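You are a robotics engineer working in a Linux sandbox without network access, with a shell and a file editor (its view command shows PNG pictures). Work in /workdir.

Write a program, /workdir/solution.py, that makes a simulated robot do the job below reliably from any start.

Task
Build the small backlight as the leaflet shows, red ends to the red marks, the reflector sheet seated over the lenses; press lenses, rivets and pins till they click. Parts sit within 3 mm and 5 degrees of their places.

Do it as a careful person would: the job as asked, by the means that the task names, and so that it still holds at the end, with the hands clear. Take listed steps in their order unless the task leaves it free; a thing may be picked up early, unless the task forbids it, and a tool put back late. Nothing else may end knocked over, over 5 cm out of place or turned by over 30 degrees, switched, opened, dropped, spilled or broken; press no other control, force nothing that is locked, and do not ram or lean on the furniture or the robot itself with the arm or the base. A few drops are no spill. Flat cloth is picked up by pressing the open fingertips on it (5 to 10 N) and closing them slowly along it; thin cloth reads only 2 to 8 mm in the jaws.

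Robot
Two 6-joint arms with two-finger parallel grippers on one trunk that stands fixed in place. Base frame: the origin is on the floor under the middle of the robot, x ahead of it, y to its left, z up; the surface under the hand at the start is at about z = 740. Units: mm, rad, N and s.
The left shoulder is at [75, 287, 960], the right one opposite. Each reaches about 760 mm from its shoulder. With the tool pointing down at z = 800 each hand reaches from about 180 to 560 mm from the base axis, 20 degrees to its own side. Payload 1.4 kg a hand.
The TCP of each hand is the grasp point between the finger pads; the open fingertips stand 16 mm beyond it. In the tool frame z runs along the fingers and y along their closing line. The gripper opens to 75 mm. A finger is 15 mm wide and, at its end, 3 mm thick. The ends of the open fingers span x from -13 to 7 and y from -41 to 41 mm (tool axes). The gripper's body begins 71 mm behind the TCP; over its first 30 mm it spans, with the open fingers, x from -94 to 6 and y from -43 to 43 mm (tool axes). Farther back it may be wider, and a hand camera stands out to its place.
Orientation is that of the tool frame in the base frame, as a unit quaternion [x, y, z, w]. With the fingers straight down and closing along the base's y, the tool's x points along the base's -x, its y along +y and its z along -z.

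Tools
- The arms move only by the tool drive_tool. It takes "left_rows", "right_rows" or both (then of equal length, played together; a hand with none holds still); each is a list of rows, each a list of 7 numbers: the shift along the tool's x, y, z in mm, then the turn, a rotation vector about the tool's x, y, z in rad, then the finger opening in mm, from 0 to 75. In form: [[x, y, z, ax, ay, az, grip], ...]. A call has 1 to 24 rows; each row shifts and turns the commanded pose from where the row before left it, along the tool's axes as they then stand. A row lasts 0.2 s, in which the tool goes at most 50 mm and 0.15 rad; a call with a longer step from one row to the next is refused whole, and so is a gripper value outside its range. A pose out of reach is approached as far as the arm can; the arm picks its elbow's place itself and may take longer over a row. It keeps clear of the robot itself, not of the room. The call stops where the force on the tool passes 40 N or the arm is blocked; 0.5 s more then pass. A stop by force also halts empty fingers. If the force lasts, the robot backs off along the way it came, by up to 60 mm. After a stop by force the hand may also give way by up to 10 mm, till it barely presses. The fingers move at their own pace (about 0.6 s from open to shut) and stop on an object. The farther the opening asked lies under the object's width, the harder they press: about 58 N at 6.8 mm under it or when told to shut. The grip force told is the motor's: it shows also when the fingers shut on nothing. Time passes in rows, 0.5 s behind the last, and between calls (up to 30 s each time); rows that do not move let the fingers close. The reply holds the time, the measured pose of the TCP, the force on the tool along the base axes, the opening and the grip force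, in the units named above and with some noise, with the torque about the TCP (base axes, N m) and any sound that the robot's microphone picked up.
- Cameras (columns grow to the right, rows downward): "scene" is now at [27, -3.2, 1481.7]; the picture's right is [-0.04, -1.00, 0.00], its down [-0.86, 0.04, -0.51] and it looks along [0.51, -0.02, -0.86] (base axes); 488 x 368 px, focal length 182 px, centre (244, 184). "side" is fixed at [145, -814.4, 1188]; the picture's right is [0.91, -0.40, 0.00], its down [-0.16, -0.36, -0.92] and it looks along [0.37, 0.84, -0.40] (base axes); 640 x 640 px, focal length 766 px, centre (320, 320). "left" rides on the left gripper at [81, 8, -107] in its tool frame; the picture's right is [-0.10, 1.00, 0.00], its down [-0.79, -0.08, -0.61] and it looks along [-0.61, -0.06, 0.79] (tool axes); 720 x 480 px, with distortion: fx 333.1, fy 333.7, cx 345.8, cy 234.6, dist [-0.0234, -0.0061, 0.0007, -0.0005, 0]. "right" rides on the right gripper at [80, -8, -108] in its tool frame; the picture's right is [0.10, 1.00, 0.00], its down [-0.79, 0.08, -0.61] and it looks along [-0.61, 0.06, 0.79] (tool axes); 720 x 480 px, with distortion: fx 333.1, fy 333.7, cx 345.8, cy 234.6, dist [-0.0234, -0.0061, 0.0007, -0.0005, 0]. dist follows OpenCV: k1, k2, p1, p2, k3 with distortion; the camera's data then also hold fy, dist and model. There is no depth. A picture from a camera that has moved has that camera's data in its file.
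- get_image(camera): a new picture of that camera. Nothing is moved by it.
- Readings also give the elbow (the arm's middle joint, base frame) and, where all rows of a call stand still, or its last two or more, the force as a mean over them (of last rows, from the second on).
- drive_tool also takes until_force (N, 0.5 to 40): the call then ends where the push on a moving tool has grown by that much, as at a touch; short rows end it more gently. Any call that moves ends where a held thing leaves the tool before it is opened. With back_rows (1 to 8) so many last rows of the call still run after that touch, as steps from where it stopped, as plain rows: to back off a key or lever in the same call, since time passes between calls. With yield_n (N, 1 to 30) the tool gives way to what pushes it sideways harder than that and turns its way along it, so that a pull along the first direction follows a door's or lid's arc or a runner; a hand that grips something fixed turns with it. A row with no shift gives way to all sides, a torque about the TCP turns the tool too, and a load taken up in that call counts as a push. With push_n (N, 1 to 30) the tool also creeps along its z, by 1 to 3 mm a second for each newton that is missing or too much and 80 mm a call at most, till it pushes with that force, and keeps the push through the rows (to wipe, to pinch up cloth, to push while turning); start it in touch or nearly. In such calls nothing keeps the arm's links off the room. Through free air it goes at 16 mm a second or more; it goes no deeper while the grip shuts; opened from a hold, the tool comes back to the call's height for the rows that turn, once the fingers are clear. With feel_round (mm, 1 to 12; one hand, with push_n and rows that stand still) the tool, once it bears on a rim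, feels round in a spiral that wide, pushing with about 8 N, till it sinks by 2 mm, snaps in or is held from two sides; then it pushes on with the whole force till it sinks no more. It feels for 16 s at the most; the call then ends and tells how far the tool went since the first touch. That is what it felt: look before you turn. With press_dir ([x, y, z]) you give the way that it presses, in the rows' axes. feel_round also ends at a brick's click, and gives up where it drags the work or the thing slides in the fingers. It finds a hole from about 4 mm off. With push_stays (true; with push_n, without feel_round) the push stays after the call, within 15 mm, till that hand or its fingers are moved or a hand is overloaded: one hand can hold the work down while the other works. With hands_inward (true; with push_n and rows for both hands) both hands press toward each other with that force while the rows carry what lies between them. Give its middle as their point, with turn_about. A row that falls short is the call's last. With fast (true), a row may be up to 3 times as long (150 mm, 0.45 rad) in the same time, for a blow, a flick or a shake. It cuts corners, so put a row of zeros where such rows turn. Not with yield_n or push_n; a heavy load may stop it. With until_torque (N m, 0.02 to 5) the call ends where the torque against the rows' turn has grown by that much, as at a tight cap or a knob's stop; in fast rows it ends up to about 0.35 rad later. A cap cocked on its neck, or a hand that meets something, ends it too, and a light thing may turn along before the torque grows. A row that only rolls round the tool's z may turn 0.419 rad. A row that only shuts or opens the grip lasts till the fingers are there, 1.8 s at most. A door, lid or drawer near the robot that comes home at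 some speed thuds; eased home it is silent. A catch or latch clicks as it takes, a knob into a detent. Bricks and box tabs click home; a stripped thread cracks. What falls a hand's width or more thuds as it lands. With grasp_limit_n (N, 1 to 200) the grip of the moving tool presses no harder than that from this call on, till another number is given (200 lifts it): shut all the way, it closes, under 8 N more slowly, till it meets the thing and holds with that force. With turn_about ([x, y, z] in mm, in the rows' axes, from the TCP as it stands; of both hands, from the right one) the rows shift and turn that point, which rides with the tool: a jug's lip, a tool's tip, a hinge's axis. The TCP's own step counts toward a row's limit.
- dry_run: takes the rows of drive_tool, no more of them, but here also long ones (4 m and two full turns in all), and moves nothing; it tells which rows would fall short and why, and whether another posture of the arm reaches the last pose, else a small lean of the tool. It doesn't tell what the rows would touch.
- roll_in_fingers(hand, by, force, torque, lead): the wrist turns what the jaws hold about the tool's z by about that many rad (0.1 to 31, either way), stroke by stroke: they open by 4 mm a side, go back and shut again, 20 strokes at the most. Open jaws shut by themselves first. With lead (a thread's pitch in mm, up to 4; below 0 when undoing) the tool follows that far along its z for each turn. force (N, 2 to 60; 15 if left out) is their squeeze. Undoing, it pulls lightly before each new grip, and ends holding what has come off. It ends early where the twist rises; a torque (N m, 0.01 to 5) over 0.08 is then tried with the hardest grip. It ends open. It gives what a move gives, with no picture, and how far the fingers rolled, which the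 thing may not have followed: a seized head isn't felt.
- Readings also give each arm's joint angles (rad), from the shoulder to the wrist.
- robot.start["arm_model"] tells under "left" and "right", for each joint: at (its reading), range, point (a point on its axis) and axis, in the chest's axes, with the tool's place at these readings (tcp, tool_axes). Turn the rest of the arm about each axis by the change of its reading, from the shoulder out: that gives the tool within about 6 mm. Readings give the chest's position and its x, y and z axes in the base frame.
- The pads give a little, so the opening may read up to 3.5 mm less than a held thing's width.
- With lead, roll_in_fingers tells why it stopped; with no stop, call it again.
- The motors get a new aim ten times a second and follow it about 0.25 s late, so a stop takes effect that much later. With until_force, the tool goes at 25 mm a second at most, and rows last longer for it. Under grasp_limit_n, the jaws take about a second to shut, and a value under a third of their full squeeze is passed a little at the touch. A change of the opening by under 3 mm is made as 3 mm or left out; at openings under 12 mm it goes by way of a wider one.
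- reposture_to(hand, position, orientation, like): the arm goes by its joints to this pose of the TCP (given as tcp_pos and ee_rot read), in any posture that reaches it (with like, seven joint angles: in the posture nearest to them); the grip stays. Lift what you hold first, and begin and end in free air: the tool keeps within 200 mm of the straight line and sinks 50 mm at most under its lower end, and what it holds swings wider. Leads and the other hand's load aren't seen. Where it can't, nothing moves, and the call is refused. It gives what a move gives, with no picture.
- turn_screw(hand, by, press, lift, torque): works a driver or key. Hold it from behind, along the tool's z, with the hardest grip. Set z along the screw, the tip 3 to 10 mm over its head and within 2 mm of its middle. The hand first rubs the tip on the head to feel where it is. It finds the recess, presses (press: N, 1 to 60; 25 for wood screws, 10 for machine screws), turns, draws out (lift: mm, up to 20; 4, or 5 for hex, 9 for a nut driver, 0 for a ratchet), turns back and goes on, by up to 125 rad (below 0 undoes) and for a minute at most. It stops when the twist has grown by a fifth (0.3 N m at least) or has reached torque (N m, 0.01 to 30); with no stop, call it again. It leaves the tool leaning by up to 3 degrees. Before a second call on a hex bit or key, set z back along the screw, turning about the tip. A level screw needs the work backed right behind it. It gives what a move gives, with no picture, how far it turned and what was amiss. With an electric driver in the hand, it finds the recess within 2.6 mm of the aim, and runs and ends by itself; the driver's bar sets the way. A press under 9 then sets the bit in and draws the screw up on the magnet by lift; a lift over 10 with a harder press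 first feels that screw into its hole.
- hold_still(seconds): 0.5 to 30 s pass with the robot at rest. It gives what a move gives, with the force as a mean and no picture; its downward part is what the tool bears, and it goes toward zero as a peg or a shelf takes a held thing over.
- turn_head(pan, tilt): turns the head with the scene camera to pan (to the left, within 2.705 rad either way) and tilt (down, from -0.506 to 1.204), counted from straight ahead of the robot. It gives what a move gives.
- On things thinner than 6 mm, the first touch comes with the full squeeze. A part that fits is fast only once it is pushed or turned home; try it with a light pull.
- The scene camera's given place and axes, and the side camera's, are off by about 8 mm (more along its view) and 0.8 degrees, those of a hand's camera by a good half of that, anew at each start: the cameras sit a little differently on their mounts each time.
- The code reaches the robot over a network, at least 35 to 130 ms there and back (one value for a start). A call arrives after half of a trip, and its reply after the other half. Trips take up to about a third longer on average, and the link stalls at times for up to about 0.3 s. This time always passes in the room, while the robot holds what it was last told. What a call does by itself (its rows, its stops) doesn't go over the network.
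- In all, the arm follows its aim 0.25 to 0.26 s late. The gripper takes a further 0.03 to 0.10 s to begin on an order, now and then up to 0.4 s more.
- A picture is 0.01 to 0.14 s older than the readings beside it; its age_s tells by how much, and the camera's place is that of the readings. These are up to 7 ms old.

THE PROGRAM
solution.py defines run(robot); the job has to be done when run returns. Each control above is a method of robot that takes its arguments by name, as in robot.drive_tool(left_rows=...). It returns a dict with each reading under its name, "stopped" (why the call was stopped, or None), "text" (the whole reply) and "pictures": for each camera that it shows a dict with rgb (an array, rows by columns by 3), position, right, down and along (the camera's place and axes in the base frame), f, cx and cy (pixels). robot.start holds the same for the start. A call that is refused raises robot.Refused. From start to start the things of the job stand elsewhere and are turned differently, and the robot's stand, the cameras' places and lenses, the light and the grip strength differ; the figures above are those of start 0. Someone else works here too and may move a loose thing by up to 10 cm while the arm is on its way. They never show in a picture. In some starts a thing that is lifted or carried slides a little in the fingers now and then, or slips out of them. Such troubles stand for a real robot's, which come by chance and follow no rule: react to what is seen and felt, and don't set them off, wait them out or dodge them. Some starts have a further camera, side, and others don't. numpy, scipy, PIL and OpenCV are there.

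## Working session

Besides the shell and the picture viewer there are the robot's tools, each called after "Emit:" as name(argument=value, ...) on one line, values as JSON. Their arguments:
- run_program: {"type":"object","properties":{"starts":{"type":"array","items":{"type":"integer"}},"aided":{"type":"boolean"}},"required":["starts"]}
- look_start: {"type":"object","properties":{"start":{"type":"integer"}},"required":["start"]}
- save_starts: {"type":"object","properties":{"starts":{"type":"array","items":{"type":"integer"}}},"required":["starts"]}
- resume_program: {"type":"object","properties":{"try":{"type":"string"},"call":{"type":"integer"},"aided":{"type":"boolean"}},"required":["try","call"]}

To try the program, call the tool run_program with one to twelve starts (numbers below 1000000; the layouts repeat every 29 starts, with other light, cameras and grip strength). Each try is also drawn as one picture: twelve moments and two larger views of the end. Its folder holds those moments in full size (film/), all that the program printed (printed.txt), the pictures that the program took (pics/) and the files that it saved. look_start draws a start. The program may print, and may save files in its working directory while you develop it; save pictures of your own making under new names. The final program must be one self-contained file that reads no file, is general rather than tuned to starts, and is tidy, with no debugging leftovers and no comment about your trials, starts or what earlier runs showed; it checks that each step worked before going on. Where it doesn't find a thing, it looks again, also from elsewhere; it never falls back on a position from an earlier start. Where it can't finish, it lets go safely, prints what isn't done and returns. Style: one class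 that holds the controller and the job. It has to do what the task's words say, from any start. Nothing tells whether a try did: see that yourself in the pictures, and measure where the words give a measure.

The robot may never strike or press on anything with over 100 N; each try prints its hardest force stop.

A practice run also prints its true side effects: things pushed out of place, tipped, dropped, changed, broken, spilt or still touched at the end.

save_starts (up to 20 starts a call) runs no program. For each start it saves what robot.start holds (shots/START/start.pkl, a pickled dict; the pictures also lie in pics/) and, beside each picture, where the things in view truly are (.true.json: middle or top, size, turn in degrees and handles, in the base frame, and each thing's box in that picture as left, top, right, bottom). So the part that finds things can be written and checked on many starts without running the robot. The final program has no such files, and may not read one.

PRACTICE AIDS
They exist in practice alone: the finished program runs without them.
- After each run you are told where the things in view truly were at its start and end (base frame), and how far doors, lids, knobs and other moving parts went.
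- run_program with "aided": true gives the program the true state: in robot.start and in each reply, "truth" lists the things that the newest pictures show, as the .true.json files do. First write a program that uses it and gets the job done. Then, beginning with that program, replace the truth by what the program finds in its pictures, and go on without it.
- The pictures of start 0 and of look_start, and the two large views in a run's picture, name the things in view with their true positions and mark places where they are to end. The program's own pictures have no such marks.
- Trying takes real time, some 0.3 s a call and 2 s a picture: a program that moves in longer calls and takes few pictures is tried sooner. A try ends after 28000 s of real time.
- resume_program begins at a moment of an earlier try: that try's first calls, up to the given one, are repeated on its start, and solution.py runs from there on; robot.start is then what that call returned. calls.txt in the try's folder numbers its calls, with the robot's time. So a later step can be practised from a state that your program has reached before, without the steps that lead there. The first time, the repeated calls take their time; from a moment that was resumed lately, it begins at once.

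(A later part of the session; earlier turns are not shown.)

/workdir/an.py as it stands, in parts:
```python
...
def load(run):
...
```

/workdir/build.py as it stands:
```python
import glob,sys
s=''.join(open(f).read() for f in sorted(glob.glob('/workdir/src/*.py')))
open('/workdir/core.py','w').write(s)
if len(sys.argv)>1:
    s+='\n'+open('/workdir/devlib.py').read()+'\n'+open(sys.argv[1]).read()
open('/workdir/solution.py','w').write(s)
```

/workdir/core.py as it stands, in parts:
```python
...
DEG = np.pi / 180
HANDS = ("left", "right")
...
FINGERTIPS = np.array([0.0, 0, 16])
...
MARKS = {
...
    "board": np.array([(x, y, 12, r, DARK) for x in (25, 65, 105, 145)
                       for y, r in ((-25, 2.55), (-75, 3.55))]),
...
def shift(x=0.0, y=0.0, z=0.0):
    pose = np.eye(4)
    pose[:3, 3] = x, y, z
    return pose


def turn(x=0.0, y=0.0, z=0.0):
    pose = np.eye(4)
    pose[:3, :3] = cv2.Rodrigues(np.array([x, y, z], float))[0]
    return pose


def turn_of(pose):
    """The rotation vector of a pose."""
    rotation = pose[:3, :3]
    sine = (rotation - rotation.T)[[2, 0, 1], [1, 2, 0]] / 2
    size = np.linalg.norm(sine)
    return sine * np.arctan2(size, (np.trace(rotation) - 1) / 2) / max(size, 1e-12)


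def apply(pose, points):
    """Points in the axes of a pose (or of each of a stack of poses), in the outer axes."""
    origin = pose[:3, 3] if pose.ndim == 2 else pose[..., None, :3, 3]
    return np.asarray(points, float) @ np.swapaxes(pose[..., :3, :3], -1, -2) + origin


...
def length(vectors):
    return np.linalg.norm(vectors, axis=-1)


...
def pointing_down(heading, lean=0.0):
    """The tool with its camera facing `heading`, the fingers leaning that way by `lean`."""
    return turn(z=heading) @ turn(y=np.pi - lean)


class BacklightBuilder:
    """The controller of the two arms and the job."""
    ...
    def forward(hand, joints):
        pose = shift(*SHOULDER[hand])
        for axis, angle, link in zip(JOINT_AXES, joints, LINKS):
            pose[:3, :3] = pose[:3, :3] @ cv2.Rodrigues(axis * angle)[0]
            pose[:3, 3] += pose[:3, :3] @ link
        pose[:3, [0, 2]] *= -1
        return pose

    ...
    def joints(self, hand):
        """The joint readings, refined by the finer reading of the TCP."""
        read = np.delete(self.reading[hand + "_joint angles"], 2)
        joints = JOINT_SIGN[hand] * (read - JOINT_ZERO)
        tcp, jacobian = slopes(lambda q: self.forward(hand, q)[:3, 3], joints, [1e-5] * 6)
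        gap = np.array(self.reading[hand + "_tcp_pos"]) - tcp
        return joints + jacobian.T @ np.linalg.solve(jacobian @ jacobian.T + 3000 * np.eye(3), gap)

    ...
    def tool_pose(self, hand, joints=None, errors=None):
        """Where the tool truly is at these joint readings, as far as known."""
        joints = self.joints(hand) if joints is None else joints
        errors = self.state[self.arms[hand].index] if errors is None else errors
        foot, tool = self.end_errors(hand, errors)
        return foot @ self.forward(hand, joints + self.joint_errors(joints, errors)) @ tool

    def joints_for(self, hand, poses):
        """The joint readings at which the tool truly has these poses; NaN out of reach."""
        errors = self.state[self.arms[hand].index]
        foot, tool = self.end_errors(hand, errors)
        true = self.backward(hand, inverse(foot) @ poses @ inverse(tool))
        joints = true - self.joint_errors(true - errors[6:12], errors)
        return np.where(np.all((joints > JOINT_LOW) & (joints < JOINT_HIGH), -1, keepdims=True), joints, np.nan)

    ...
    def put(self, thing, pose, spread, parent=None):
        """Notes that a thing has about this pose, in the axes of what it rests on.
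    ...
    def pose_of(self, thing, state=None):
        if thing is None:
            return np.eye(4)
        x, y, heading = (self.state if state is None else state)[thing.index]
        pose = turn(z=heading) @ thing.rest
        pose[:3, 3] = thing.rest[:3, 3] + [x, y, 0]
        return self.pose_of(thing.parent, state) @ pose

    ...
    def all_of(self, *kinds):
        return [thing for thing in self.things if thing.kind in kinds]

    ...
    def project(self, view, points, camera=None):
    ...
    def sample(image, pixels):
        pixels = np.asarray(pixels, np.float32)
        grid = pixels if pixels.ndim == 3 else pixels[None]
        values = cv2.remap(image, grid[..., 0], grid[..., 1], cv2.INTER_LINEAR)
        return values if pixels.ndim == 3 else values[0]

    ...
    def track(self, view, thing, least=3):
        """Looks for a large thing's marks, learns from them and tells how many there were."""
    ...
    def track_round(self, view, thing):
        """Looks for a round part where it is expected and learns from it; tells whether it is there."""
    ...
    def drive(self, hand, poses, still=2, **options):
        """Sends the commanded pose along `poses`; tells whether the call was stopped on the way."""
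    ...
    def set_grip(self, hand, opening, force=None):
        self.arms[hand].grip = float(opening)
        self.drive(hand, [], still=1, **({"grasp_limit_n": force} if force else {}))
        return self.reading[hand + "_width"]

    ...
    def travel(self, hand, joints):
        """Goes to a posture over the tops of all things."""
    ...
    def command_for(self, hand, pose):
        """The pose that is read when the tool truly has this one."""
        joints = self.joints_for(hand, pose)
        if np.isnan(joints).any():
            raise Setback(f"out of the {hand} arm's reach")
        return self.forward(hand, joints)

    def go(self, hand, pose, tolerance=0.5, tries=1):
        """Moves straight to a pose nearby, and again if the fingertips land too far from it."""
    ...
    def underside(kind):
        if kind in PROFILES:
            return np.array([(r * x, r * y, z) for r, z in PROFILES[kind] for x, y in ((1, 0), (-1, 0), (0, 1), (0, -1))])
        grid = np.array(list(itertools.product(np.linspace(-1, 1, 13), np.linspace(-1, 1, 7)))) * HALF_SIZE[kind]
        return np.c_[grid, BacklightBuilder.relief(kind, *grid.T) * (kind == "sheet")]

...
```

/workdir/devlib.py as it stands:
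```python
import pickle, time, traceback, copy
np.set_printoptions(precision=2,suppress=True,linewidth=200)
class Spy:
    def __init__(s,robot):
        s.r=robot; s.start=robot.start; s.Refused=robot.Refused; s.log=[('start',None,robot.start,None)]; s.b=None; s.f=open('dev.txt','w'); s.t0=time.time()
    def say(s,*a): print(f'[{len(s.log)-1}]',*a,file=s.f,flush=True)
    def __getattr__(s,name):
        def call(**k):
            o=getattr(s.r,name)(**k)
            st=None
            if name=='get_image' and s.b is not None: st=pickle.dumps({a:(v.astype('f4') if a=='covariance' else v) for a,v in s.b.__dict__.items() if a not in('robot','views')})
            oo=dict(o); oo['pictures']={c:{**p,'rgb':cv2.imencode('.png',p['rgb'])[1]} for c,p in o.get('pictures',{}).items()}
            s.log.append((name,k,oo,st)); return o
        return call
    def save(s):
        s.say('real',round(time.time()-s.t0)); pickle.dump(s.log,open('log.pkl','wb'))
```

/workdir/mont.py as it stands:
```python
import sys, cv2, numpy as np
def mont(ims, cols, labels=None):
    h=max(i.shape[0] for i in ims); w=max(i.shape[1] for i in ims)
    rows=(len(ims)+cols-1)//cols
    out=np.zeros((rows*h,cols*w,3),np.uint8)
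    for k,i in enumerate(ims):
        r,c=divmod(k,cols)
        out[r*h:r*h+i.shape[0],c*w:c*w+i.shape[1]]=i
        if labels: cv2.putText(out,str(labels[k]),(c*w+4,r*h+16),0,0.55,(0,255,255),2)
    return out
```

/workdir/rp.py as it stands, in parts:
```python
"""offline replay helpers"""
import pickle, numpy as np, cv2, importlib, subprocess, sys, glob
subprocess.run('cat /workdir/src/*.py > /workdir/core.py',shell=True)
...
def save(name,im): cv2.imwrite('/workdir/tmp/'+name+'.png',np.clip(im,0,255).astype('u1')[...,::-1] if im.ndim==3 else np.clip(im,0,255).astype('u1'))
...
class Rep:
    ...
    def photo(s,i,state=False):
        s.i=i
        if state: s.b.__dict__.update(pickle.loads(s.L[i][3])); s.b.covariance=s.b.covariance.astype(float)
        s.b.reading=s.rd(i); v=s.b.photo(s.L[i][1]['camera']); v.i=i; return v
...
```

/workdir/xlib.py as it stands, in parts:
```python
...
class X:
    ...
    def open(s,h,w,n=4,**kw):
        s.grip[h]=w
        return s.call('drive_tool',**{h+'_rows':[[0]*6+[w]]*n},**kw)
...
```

View /workdir/tmp/m.png

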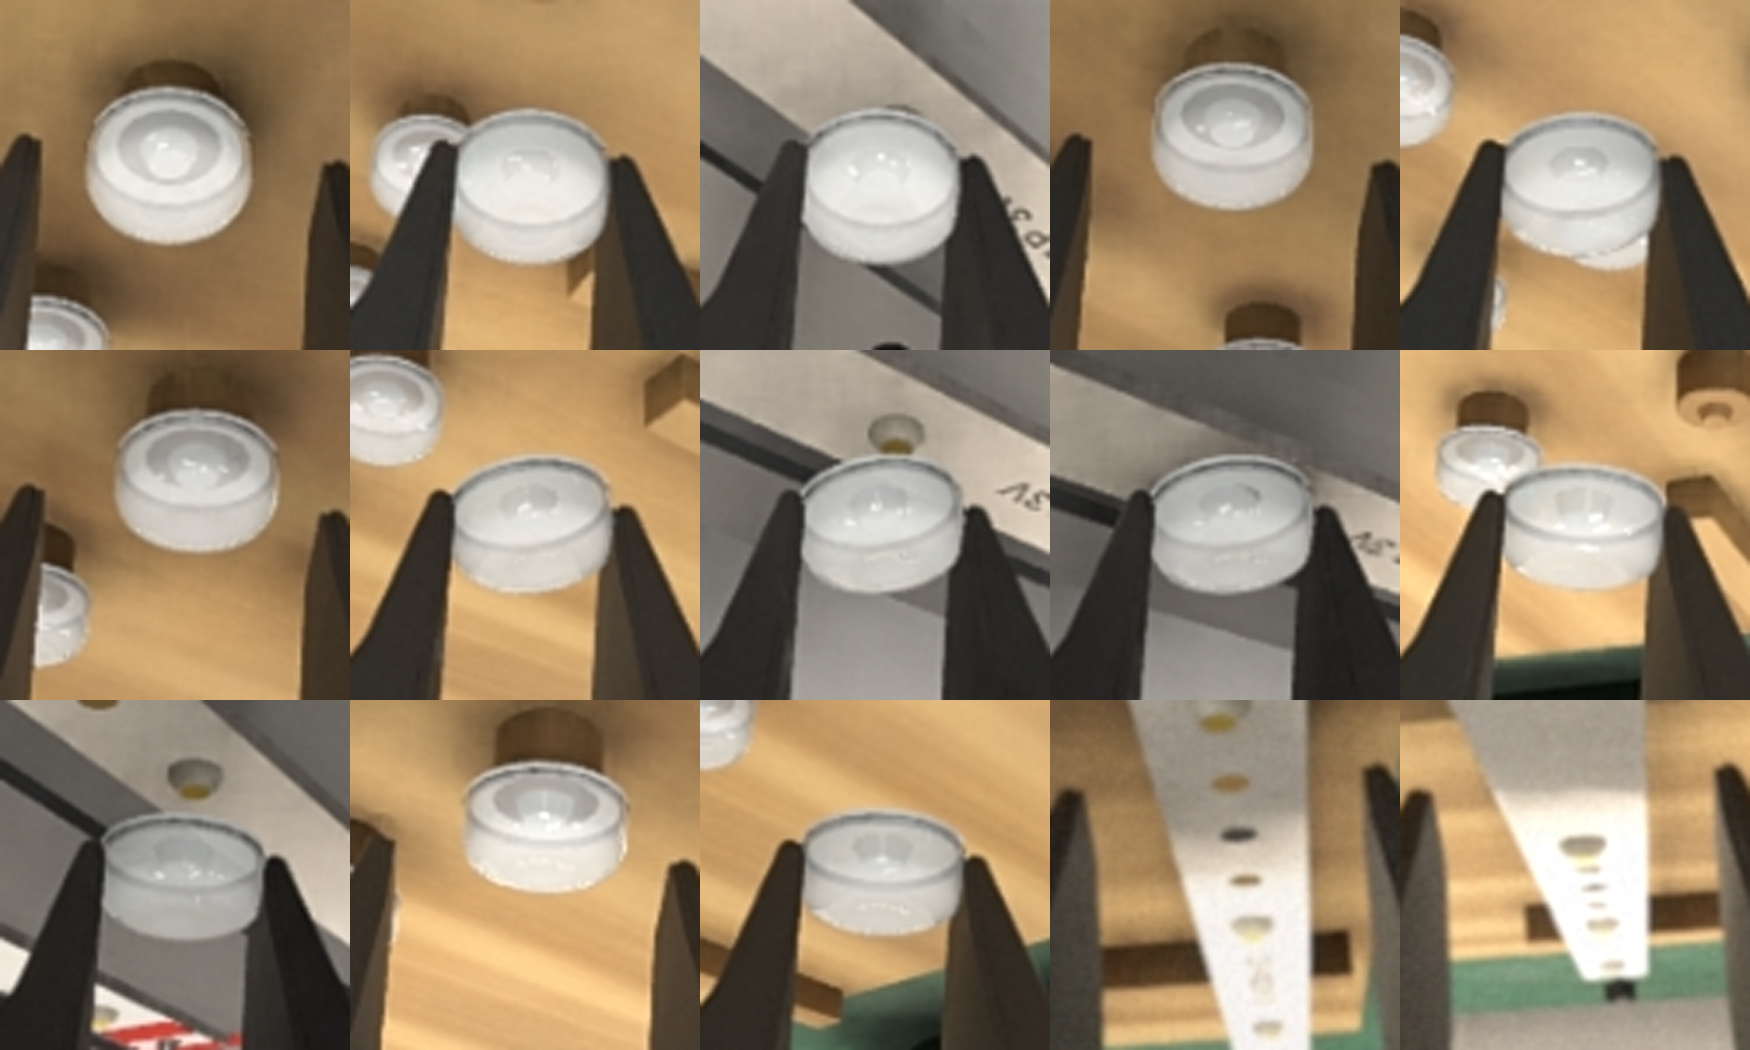

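```bash
cd /workdir && cat >> devlib.py <<'EOF'
def restore(r,run,i):
    L=pickle.load(open(f'/workdir/runs/{run}/log.pkl','rb'))
    while L[i][3] is None: i-=1
    b=r.b=BacklightBuilder.__new__(BacklightBuilder); b.__dict__.update(pickle.loads(L[i][3])); b.covariance=b.covariance.astype(float); b.robot=r; b.reading=r.hold_still(seconds=.5)
    for h in HANDS: b.arms[h].command=b.forward(h,b.joints(h)); b.arms[h].landings=0
    return b
EOF
sed -i "s/pickle.dumps({a:(v.astype('f4') if a=='covariance' else v) for a,v in s.b.__dict__.items() if a not in('robot','views')})/zlib.compress(pickle.dumps({a:v for a,v in s.b.__dict__.items() if a not in('robot','views') and not callable(v)}),1)/; s/^import pickle, time/import zlib, pickle, time/; s/b.__dict__.update(pickle.loads(L\[i\]\[3\]))/b.__dict__.update(pickle.loads(zlib.decompress(L[i][3]) if L[i][3][0]==120 else L[i][3]))/" devlib.py
sed -i "s/pickle.loads(s.L\[i\]\[3\])/pickle.loads(zlib.decompress(s.L[i][3]) if s.L[i][3][0]==120 else s.L[i][3])/; s/^import pickle,/import zlib, pickle,/" rp.py
cat > tmp/t_exp3.py <<'EOF'
def run(robot):
    r=Spy(robot); b=restore(r,'009_start0',90); h='right'; arm=b.arms[h]; t=arm.held; pan=b.things[0]; strip=b.things[3]
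    def F(): return np.array(b.reading.get(h+'_mean force',b.reading[h+'_wrist_force']))
    def tru():
        p=apply(b.tool_pose(h),FINGERTIPS); return [(x['centre'][:2]+x['foot_top_z'],x['tilt']) for x in r.log[-1][2]['truth'] if 'lens' in x['name'] and length(np.array(x['centre'])-p)<20]
    def look():
        v=b.photo(h)
        for t in b.things:
            if t.kind in MARKS: b.track(v,t,2 if t.parent else 3)
            if t.kind=='lens' and not t.held and t.parent.kind=='board':
                px=b.project(v,apply(b.pose_of(t),b.underside('lens')))
                if b.sample(v.free,px).min()>.9 and np.ptp(px[:,0])>16: b.track_round(v,t)
    try:
        E=shift(103,0,3); E[:3,:3]=turn(z=turn_of(inverse(b.pose_of(strip))@b.tool_pose(h)@arm.in_hand)[2])[:3,:3]
        off=lambda: (b.tool_pose(h)@arm.in_hand)[:3,3]-(b.pose_of(strip)@E)[:3,3]
        for dx in (3,2,1,0,-1):
            goal=lambda dz: shift(dx,0,dz)@b.pose_of(strip)@E@inverse(arm.in_hand)
            b.go(h,goal(7)); look(); b.go(h,goal(4),np.array([.5,.5,1.5]),3); r.say('TRY',dx,off(),tru()); f=F(); C=arm.command
            for d in (3,7,12,17,22,27,32):
                b.drive(h,[C@inverse(goal(0))@goal(-d)],still=2); r.say('push',d,off(),F()-f,tru(),b.reading['stopped'],b.reading.get('heard'))
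                if b.reading.get('heard') or b.reading['stopped']: break
            if b.reading.get('heard'): break
        b.drive(h,[b.command_for(h,goal(0))]); b.set_grip(h,30); arm.held=None; b.put(t,E,1,strip); r.say(tru())
        t=b.all_of('lens')[2]
        for lean,d,low,F_ in ((24,2.3,1.8,50),(24,2.3,1.8,15),(24,5,1,50),(24,5,1,15),(24,3,0,50),(24,0,1,50),(40,0,1,50),(40,2,1,50),(40,-2,1,50),(40,1,1,15),(40,1,1,6)):
            G=turn(z=13*DEG)@shift(-d,0,low)@pointing_down(0,lean*DEG)@shift(-5,0,-16)
            if length(b.tool_pose(h)[:3,3]-(b.pose_of(t)@G)[:3,3])>100: b.travel(h,b.joints_for(h,shift(z=35)@b.pose_of(t)@G)); look()
            b.go(h,shift(z=5)@b.pose_of(t)@G); look(); b.go(h,b.pose_of(t)@G,np.array([.7,.7,.5]),6)
            w=b.set_grip(h,0,F_); P=b.tool_pose(h); a=tru(); b.go(h,shift(z=8)@P); r.say('grip',lean,d,low,F_,'w',w,apply(turn(z=-13*DEG)@inverse(b.pose_of(t))@P,[5,0,16]),a,tru())
            b.go(h,shift(z=.5)@P,.6,3); b.set_grip(h,30)
    except Exception: traceback.print_exc(file=r.f); print('EXC')
    finally: r.save()
EOF
python3 build.py tmp/t_exp3.py; du -sh runs/*
```

```text
39M	runs/003_start0
141M	runs/004_start0
142M	runs/004_start29
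38M	runs/005_start0
14M	runs/006_start0
15M	runs/006_start11
14M	runs/006_start2
14M	runs/006_start7
262M	runs/007_start0
9.0M	runs/008_start0
193M	runs/009_start0
```

Emit:
resume_program(try="009_start0", call=90, aided=true)

```text
start 0: the program ran to its end; ended at 316 s after 162 calls; force stops 0; side effects: none; picture: runs/010_start0/film.png
truly, at the start (base frame, mm): small backlight pan middle [487.0, 126.0, 759.0], turned -87.0 degrees; short backlight strip middle [455.0, -123.0, 765.0], turned 0.0 degrees; short backlight strip middle [455.0, -173.0, 765.0], turned 0.0 degrees; small reflector sheet middle [473.0, 517.0, 753.0], turned 159.0 degrees; clip-on lens middle [310.0, -230.0, 765.0], turned -90.0 degrees; clip-on lens middle [352.0, -230.0, 765.0], turned -90.0 degrees; clip-on lens middle [394.0, -230.0, 765.0], turned -90.0 degrees; clip-on lens middle [436.0, -230.0, 765.0], turned -90.0 degrees; clip-on lens middle [310.0, -280.0, 765.0], turned -90.0 degrees; clip-on lens middle [352.0, -280.0, 765.0], turned -90.0 degrees; clip-on lens middle [394.0, -280.0, 765.0], turned -90.0 degrees; clip-on lens middle [436.0, -280.0, 765.0], turned -90.0 degrees; push rivet middle [641.0, 73.0, 749.0], turned -132.0 degrees; push rivet middle [682.0, -120.0, 749.0], turned 154.0 degrees; push rivet middle [341.0, -365.0, 749.0], turned 163.0 degrees; push rivet middle [756.0, -175.0, 749.0], turned -159.0 degrees
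truly, at the end (base frame, mm): small backlight pan middle [487.0, 126.0, 759.0], turned -87.0 degrees; short backlight strip middle [453.0, 123.0, 751.0], turned -86.0 degrees; short backlight strip middle [521.0, 127.0, 751.0], turned -86.0 degrees; small reflector sheet middle [473.0, 517.0, 753.0], turned 159.0 degrees; clip-on lens middle [459.0, 20.0, 755.0], turned -65.0 degrees; clip-on lens middle [353.0, -230.0, 765.0], turned -93.0 degrees; clip-on lens middle [394.0, -230.0, 765.0], turned -90.0 degrees; clip-on lens middle [436.0, -230.0, 765.0], turned -90.0 degrees; clip-on lens middle [310.0, -280.0, 765.0], turned -90.0 degrees; clip-on lens middle [352.0, -280.0, 765.0], turned -90.0 degrees; clip-on lens middle [394.0, -280.0, 765.0], turned -90.0 degrees; clip-on lens middle [436.0, -280.0, 765.0], turned -90.0 degrees; push rivet middle [641.0, 73.0, 749.0], turned -132.0 degrees; push rivet middle [682.0, -120.0, 749.0], turned 154.0 degrees; push rivet middle [341.0, -365.0, 749.0], turned 163.0 degrees; push rivet middle [756.0, -175.0, 749.0], turned -159.0 degrees
```

```bash
cd /workdir && cut -c1-330 runs/010*/dev.txt | sed 's/None None//; s/  */ /g; s/\.0,/,/g; s/\.0\]/]/g'
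```

```text
[5] TRY 3 [ 3.07 -0.29 3.53] [([462, 19, 755, 764], 1)]
[6] push 3 [ 2.76 -0.61 2.14] [3.42 2.92 0.28] [([462, 19, 753, 762], 1)] 
[7] push 7 [ 2.66 -0.54 1.15] [0.4 0.44 5.16] [([462, 19, 753, 762], 1)] 
[8] push 12 [ 2.4 -0.57 -0.16] [ 1.78 1.48 11.37] [([462, 19, 753, 762], 1)] 
[9] push 17 [ 1.98 -0.8 -1.13] [ 3.44 2.92 17.27] [([462, 19, 753, 762], 1)] 
[10] push 22 [ 1.44 -0.67 -2.49] [-1.72 -1.32 21.62] [([462, 19, 753, 762], 1)] 
[11] push 27 [ 1.23 -0.89 -3.58] [ 0.85 0.38 27.15] [([462, 19, 753, 762], 1)] 
[12] push 32 [-0.04 -1.99 -6.89] [-1.19 -0.74 29.53] [([462, 19, 753, 762], 1)] 
[17] TRY 2 [3.24 1.21 5.21] [([463, 20, 757, 766], 1)]
[18] push 3 [3.05 0.87 2.01] [ 1.19 1.41 -0.12] [([463, 20, 754, 763], 1)] 
[19] push 7 [3.01 0.61 0.26] [3.71 2.92 4.4 ] [([463, 20, 753, 762], 1)] 
[20] push 12 [ 2.92 0.28 -0.64] [0.33 0.31 9.96] [([463, 20, 753, 762], 1)] 
[21] push 17 [ 2.31 0.33 -2.11] [-0.46 -0.94 15.91] [([463, 20, 753, 762], 1)] 
[22] push 22 [ 1.99 0.38 -3.29] [-1.05 -1.18 21.34] [([463, 20, 753, 762], 1)] 
[23] push 27 [ 1.74 0.04 -4.45] [ 0.63 0.17 27.35] [([463, 20, 753, 762], 1)] 
[24] push 32 [-0.14 -1.09 -8.14] [ 0.02 -1.07 29.45] [([463, 20, 753, 762], 2)] 
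[28] TRY 1 [ 0.7 -0.08 4.03] [([460, 19, 755, 765], 2)]
[29] push 3 [1.33 0.59 1.99] [-6.53 -5.12 0.95] [([461, 20, 754, 763], 2)] 
[30] push 7 [1.43 0.66 0.39] [-4.15 -3.08 4.69] [([461, 20, 753, 762], 2)] 
[31] push 12 [ 1.48 0.01 -0.96] [-4.97 -2.79 11.17] [([461, 20, 753, 762], 2)] 
[32] push 17 [ 1.46 -0.31 -1.94] [-7.11 -5.01 16.91] [([461, 20, 753, 762], 2)] 
[33] push 22 [ 1.43 -0.55 -3.32] [-3.22 -2.26 22.33] [([461, 20, 753, 762], 2)] 
[34] push 27 [ 0.54 -0.19 -4.2 ] [-5.01 -3.41 27.01] [([461, 20, 753, 762], 2)] 
[35] push 32 [-0.74 -0.67 -7.59] [-6.65 -5.48 30.27] [([461, 20, 753, 762], 2)] 
[39] TRY 0 [ 0.02 -0.25 2.92] [([460, 19, 754, 764], 2)]
[40] push 3 [1.17 0.45 1.26] [-6.4 -4.73 1.55] [([461, 20, 753, 763], 2)] 
[41] push 7 [ 0.96 0.31 -0.53] [-3.39 -2.47 3.95] [([461, 20, 752, 761], 2)] 
[42] push 12 [ 0.64 0.47 -1.81] [-7.82 -6. 9.69] [([461, 20, 752, 761], 2)] 
[43] push 17 [ 0.22 0.52 -3.08] [-5.56 -4.25 14.51] [([461, 20, 751, 761], 2)] 
[44] push 22 [ 0.19 0.07 -5.04] [-6.8 -5.67 19.26] [([460, 20, 751, 760], 2)] None snap
[46] [([459, 20, 751, 760], 0)]
[55] grip 24 2.3 1.8 50 w 17.4 [-1.79 0.32 1.38] [([352, -230, 761, 770], 0)] [([351, -230, 767, 776], 0)]
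[64] grip 24 2.3 1.8 15 w 17.9 [-1.19 -0.27 1.92] [([352, -231, 761, 772], 7)] [([353, -231, 767, 779], 7)]
[74] grip 24 5 1 50 w 17.3 [-4.92 0.09 1.29] [([352, -230, 761, 770], 0)] [([352, -230, 768, 777], 0)]
[86] grip 24 5 1 15 w 17.8 [-5.35 -0.05 0.66] [([352, -230, 761, 770], 0)] [([352, -230, 769, 777], 0)]
[96] grip 24 3 0 50 w 17.3 [-3. -0.12 -0.47] [([351, -230, 761, 770], 0)] [([351, -230, 768, 777], 0)]
[108] grip 24 0 1 50 w 17.3 [ 0.12 -0.15 0.73] [([351, -230, 761, 770], 0)] [([351, -230, 768, 777], 0)]
[117] grip 40 0 1 50 w 17.3 [ 0.83 -0.53 1.21] [([352, -231, 761, 770], 2)] [([352, -231, 768, 778], 2)]
[125] grip 40 2 1 50 w 17.3 [-2. -0. 0.89] [([352, -230, 762, 771], 1)] [([351, -230, 769, 778], 1)]
[136] grip 40 -2 1 50 w 17.3 [ 2.35 -0.39 0.79] [([352, -230, 761, 770], 0)] [([352, -230, 769, 778], 0)]
[150] grip 40 1 1 15 w 17.8 [0.16 0.07 1.6 ] [([352, -229, 761, 770], 1)] [([352, -229, 768, 778], 1)]
[159] grip 40 1 1 6 w 17.9 [-1.11 -0.33 0.64] [([352, -230, 761, 770], 0)] [([352, -231, 769, 777], 0)]
[162] real 306
```

```bash
cd /workdir && ls -la && wc -l src/* && df -h . && cat src/00_head.py
```

```text
total 176
drwxr-xr-x  9 agent agent  4096 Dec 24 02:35 .
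drwxr-xr-x 22 root  root   4096 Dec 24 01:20 ..
drwxr-xr-x  2 agent agent  4096 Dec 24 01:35 __pycache__
-rw-r--r--  1 agent agent  2389 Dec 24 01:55 an.py
-rw-r--r--  1 agent agent  2043 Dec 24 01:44 ba.py
-rw-r--r--  1 agent agent   266 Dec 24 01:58 build.py
-rw-r--r--  1 agent agent 47639 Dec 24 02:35 core.py
-rw-r--r--  1 agent agent  1401 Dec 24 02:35 devlib.py
-rw-r--r--  1 agent agent  1137 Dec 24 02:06 fake.py
-rw-r--r--  1 agent agent  1884 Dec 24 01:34 kin.py
-rw-r--r--  1 agent agent   421 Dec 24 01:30 mont.py
drwxr-xr-x  2 agent agent  4096 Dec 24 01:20 pics
-rw-r--r--  1 agent agent  3559 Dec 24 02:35 rp.py
drwxr-xr-x 14 agent agent  4096 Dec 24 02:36 runs
drwxr-xr-x 35 agent agent  4096 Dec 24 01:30 shots
-rw-r--r--  1 agent agent 51557 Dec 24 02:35 solution.py
drwxr-xr-x  2 agent agent  4096 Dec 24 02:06 src
drwxr-xr-x  3 agent agent  4096 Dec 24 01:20 start0
drwxr-xr-x  3 agent agent  4096 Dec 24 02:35 tmp
-rw-r--r--  1 agent agent  2244 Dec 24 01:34 xlib.py
  198 src/00_head.py
   67 src/10_kin.py
  119 src/20_filter.py
  198 src/30_vision.py
   79 src/35_parts.py
   95 src/40_motion.py
  134 src/45_plan.py
  890 total
Filesystem      Size  Used Avail Use% Mounted on
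/dev/vda        252G  2.8G   79G   4% /
"""Builds the small backlight: strips, lenses, reflector sheet, rivets, pins.

The arms' readings are off by millimetres and degrees, so everything is guided
by the hand cameras. Each camera is calibrated on the outline of its own
fingers. One Kalman filter then learns the errors of both arms together with
the places of all things, from the round marks that the things carry.
Poses are 4 x 4 matrices; units are mm, rad and N.
"""
import itertools
from types import SimpleNamespace as Record

import cv2
import numpy as np
from numpy.linalg import inv as inverse
from scipy import ndimage

DEG = np.pi / 180
HANDS = ("left", "right")
UP = np.array([0.0, 0.0, 1.0])

# The arms. Joint angles count from the posture with the upper arm upright, the
# forearm level and the tool down; the left arm is the mirror of the right one.
SHOULDER = {"left": np.array([60.0, 300, 960]), "right": np.array([60.0, -300, 960])}
JOINT_SIGN = {"left": np.array([-1.0, 1, 1, 1, -1, -1]), "right": np.ones(6)}
JOINT_ZERO = np.array([0, 0, 1, 1, 1, 0]) * np.pi / 2
JOINT_AXES = np.array([[0.0, 0, 1], [0, 1, 0], [0, 1, 0], [0, 1, 0], [-1, 0, 0], [0, 0, -1]])
LINKS = np.array([[20, 0, 0], [0, 0, 264], [245, 0, 60], [0, 0, -74], [0, 0, 0], [-44, 0, -166.3]])
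JOINT_LOW = np.array([-2.5, -1.53, 0.25, -1.53, 0.04, -2.059]) - JOINT_ZERO
JOINT_HIGH = np.array([2.5, 2.05, 3.05, 1.535, 3.1, 2.059]) - JOINT_ZERO

# Spread of an arm's errors: turn and shift of its foot, joint offsets, sag of
# four joints, turn and shift of the tool, and the play of the joints.
ARM_SPREAD = np.r_[[1.2 * DEG] * 3, 14, 14, 10, np.array([2, 2, 2, 4, 3, 3]) * DEG,
                   np.array([0.3, 0.3, 0.4, 0.7]) * DEG, [0.4 * DEG] * 3, [0.6] * 3,
                   np.array([0.1, 0.04, 0.04, 0.08, 0.08, 0.12]) * DEG]
PLAY = slice(22, 28)

# Corners of a finger's outline in tool axes (y from its inner face), and the
# stretches between them that show against the background.
FINGER = np.array([[4.9, 0.15, 16], [5.6, 2.63, 16.37], [5.4, 7.6, -10.9],
                   [5.9, 14.35, -28], [-6.1, 0.03, 15.7], [-31.5, 0.45, -14]])
FINGERTIPS = np.array([0.0, 0, 16])
FINGER_EDGES = ((0, 1, 0.35, 0.65, 3), (1, 2, 0.12, 0.8, 12), (2, 3, 0.3, 1, 8),
                (4, 0, 0.25, 0.8, 5), (5, 4, 0.3, 0.9, 10))
FINGER_HULLS = (np.vstack([FINGER[[0, 1, 2, 4, 5]], [[5.4, 0, -11], [-6, 2.5, 15.7]]]),
                np.vstack([FINGER[[2, 3, 5]], [[5.4, 0, -11], [6, 0, -60], [6, 30, -60],
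                                               [-75, 0, -55], [-75, 30, -60]]]))

# Balls that stand for the hand when it must keep clear of things: x, y, z, radius.
FINGER_BALLS = np.vstack([np.linspace(a, b, n) for a, b, n in (
    ((5, 0, 16, 0), (-6, 0, 16, 0), 3), ((5, 2.6, 16, 0), (5.4, 7.6, -11, 2), 5),
    ((5.6, 11, -20, 2), (6, 30, -60, 3), 4), ((5.2, 0, 6, 1), (6, 0, -60, 3), 6),
    ((-6, 2.6, 16, 0), (-40, 12, -21, 2), 6), ((-14, 0, 6, 1), (-40, 0, -21, 2), 3),
    ((-55, 0, -29, 2), (-95, 0, -40, 2), 4), ((-55, 16, -29, 2), (-95, 20, -40, 2), 4))])
HAND_BALLS = np.array([(x, y, -80, 10) for x in (0, -45, -90) for y in (-43, -15, 15, 43)]
                      + [(x, 0, -120, 8) for x in (20, 40, 60)]
                      + [(-44 + 35 * x, 35 * y, z, 10) for x, y in ((1, 0), (-1, 0), (0, 1), (0, -1))
                         for z in (-130, -180, -240)])
CAMERA_BALLS = np.array([(x, y, z, 2) for x in (-11, 0, 11) for y in (-11, 11) for z in (-2, -13, -24)])

# Heights: the table's in the base frame, the others above the table.
TABLE = 740.0
BOARD_TOP = 12.0
PAN_FLOOR = 8.0
PAN_RAILS = 11.0
PAN_RIM = 39.0
CRUISE = 50.0

# Places in the pan, whose x runs away from the red end.
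STRIP_ROWS = (-34.0, 34.0)
LED_STEPS = (-103.0, -35.0, 35.0, 103.0)
RIVET_HOLES = tuple((x, y) for x in (-70.0, 70.0) for y in (-59.0, 59.0))
PIN_HOLES = tuple((x, 0.0) for x in (-125.0, -69.0, 69.0, 125.0))

# Places on the wooden board that holds the strips and the lenses.
STRIP_RESTS = ((0.0, 82.0, 22.0), (0.0, 32.0, 22.0))
LENS_POSTS = tuple((x, y, 21.0) for x in (-145.0, -103.0, -61.0, -19.0) for y in (-25.0, -75.0))

# Round marks of the large things: x, y, z (from the underside), radius, look.
DARK, BRIGHT, YELLOW = range(3)
MARKS = {
    "pan": np.array([(x, y, PAN_RAILS, 2.75, DARK) for x, y in PIN_HOLES]
                    + [(x, y, PAN_RAILS, 2.0, DARK) for x, y in RIVET_HOLES]
                    + [(x, y, 39.4, 1.9, BRIGHT) for x in range(-160, 161, 80) for y in (-106, 106)]),
    "board": np.array([(x, y, 12, r, DARK) for x in (25, 65, 105, 145)
                       for y, r in ((-25, 2.55), (-75, 3.55))]),
    "sheet": np.array([(x, y, 0.6, 10.5, DARK) for x in LED_STEPS for y in STRIP_ROWS]
                      + [(x, y, 0.6, 4.5, DARK) for x in (-126, 0, 126) for y in STRIP_ROWS]
                      + [(x, y, 0.6, 4.5, DARK) for x, y in PIN_HOLES]
                      + [(x, y, 0.6, 3.7, DARK) for x, y in RIVET_HOLES]),
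    "strip": np.array([(x, 0, 2.9, 2.5, DARK) for x in (-126, 0)]
                      + [(x, 0, 5.3, 1.8, YELLOW) for x in LED_STEPS]),
}
HALF_SIZE = {"pan": (184, 109), "board": (165, 102), "sheet": (174, 99), "strip": (135, 9)}

# Profiles of the round parts: radius and height of each ring, from below.
PROFILES = {
    "lens": np.array([(9.5, 0), (9.5, 1.5), (9, 3), (9, 6.3), (8.3, 7.6), (6, 9)]),
    "rivet": np.array([(0.7, 0), (2, 3), (2, 9), (7, 9), (7, 16.5), (5.5, 18)]),
    "pin": np.array([(1.2, 0), (2.8, 3.5), (2.8, 9), (7, 9), (7, 18), (3.2, 18), (0.7, 34)]),
}

# How parts are handled: their width in the jaws, the opening to go round them
# and to let go, the squeeze, and the height of the fingers' lowest corner on them.
HANDLING = {
    "strip": Record(width=18, around=34, loose=23, squeeze=30, low=-2.0),
    "lens": Record(width=19, around=32, loose=27, squeeze=50, low=1.8),
    "sheet": Record(width=0.6, around=14, loose=6, squeeze=25, low=0.0),
    "rivet": Record(width=14, around=28, loose=24, squeeze=50, low=11.0),
    "pin": Record(width=14, around=28, loose=24, squeeze=50, low=11.0),
}

SHEET_BITE = 14.0
RELAY_COST = 6.0

# The map of how high things stand: its corner, its cell and its number of cells.
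MAP_CORNER = np.array([-300.0, -900.0])
MAP_CELL = 2.0
MAP_SHAPE = (700, 1000)


Setback = RuntimeError


def shift(x=0.0, y=0.0, z=0.0):
    pose = np.eye(4)
    pose[:3, 3] = x, y, z
    return pose


def turn(x=0.0, y=0.0, z=0.0):
    pose = np.eye(4)
    pose[:3, :3] = cv2.Rodrigues(np.array([x, y, z], float))[0]
    return pose


def turn_of(pose):
    """The rotation vector of a pose."""
    rotation = pose[:3, :3]
    sine = (rotation - rotation.T)[[2, 0, 1], [1, 2, 0]] / 2
    size = np.linalg.norm(sine)
    return sine * np.arctan2(size, (np.trace(rotation) - 1) / 2) / max(size, 1e-12)


def apply(pose, points):
    """Points in the axes of a pose (or of each of a stack of poses), in the outer axes."""
    origin = pose[:3, 3] if pose.ndim == 2 else pose[..., None, :3, 3]
    return np.asarray(points, float) @ np.swapaxes(pose[..., :3, :3], -1, -2) + origin


def wrap(angle):
    return (angle + np.pi) % (2 * np.pi) - np.pi


def length(vectors):
    return np.linalg.norm(vectors, axis=-1)


def slopes(function, at, steps):
    """The value of a function and its Jacobian, by finite differences."""
    value = function(at)
    columns = [(function(at + step * unit) - value) / step for step, unit in zip(steps, np.eye(len(at)))]
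    return value, np.array(columns).T


def pointing_down(heading, lean=0.0):
    """The tool with its camera facing `heading`, the fingers leaning that way by `lean`."""
    return turn(z=heading) @ turn(y=np.pi - lean)


class BacklightBuilder:
    """The controller of the two arms and the job."""

    def __init__(self, robot):
        self.robot = robot
        self.reading = robot.start
        self.state = np.zeros(0)
        self.covariance = np.zeros((0, 0))
        self.things = []
        self.fixtures = np.full(MAP_SHAPE, TABLE, np.float32)
        self.fixtures[:int((175 - MAP_CORNER[0]) / MAP_CELL)] = 900
        self.arms = {}
        for hand in HANDS:
            picture = robot.start["pictures"][hand]
            camera = shift(*picture["position"])
            camera[:3, :3] = np.array([picture["right"], picture["down"], picture["along"]]).T
            tool = self.forward(hand, self.joints(hand))
            mount = inverse(tool) @ camera
            mount = shift(*mount[:3, 3]) @ turn(*turn_of(mount))
            self.arms[hand] = Record(
                command=tool, landings=0, grip=float(np.clip(self.reading[hand + "_width"], 0, 75)), held=None,
                mount=mount, camera_balls=np.c_[apply(mount, CAMERA_BALLS[:, :3]), CAMERA_BALLS[:, 3]],
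                in_hand=None, seen_at=self.joints(hand),
                focal=np.array([picture["f"], picture.get("fy", picture["f"])]),
                centre=np.array([picture["cx"], picture["cy"]]),
                distortion=np.array(picture.get("dist", np.zeros(5)), float),
                index=self.add_states(np.zeros(len(ARM_SPREAD)), ARM_SPREAD))
```

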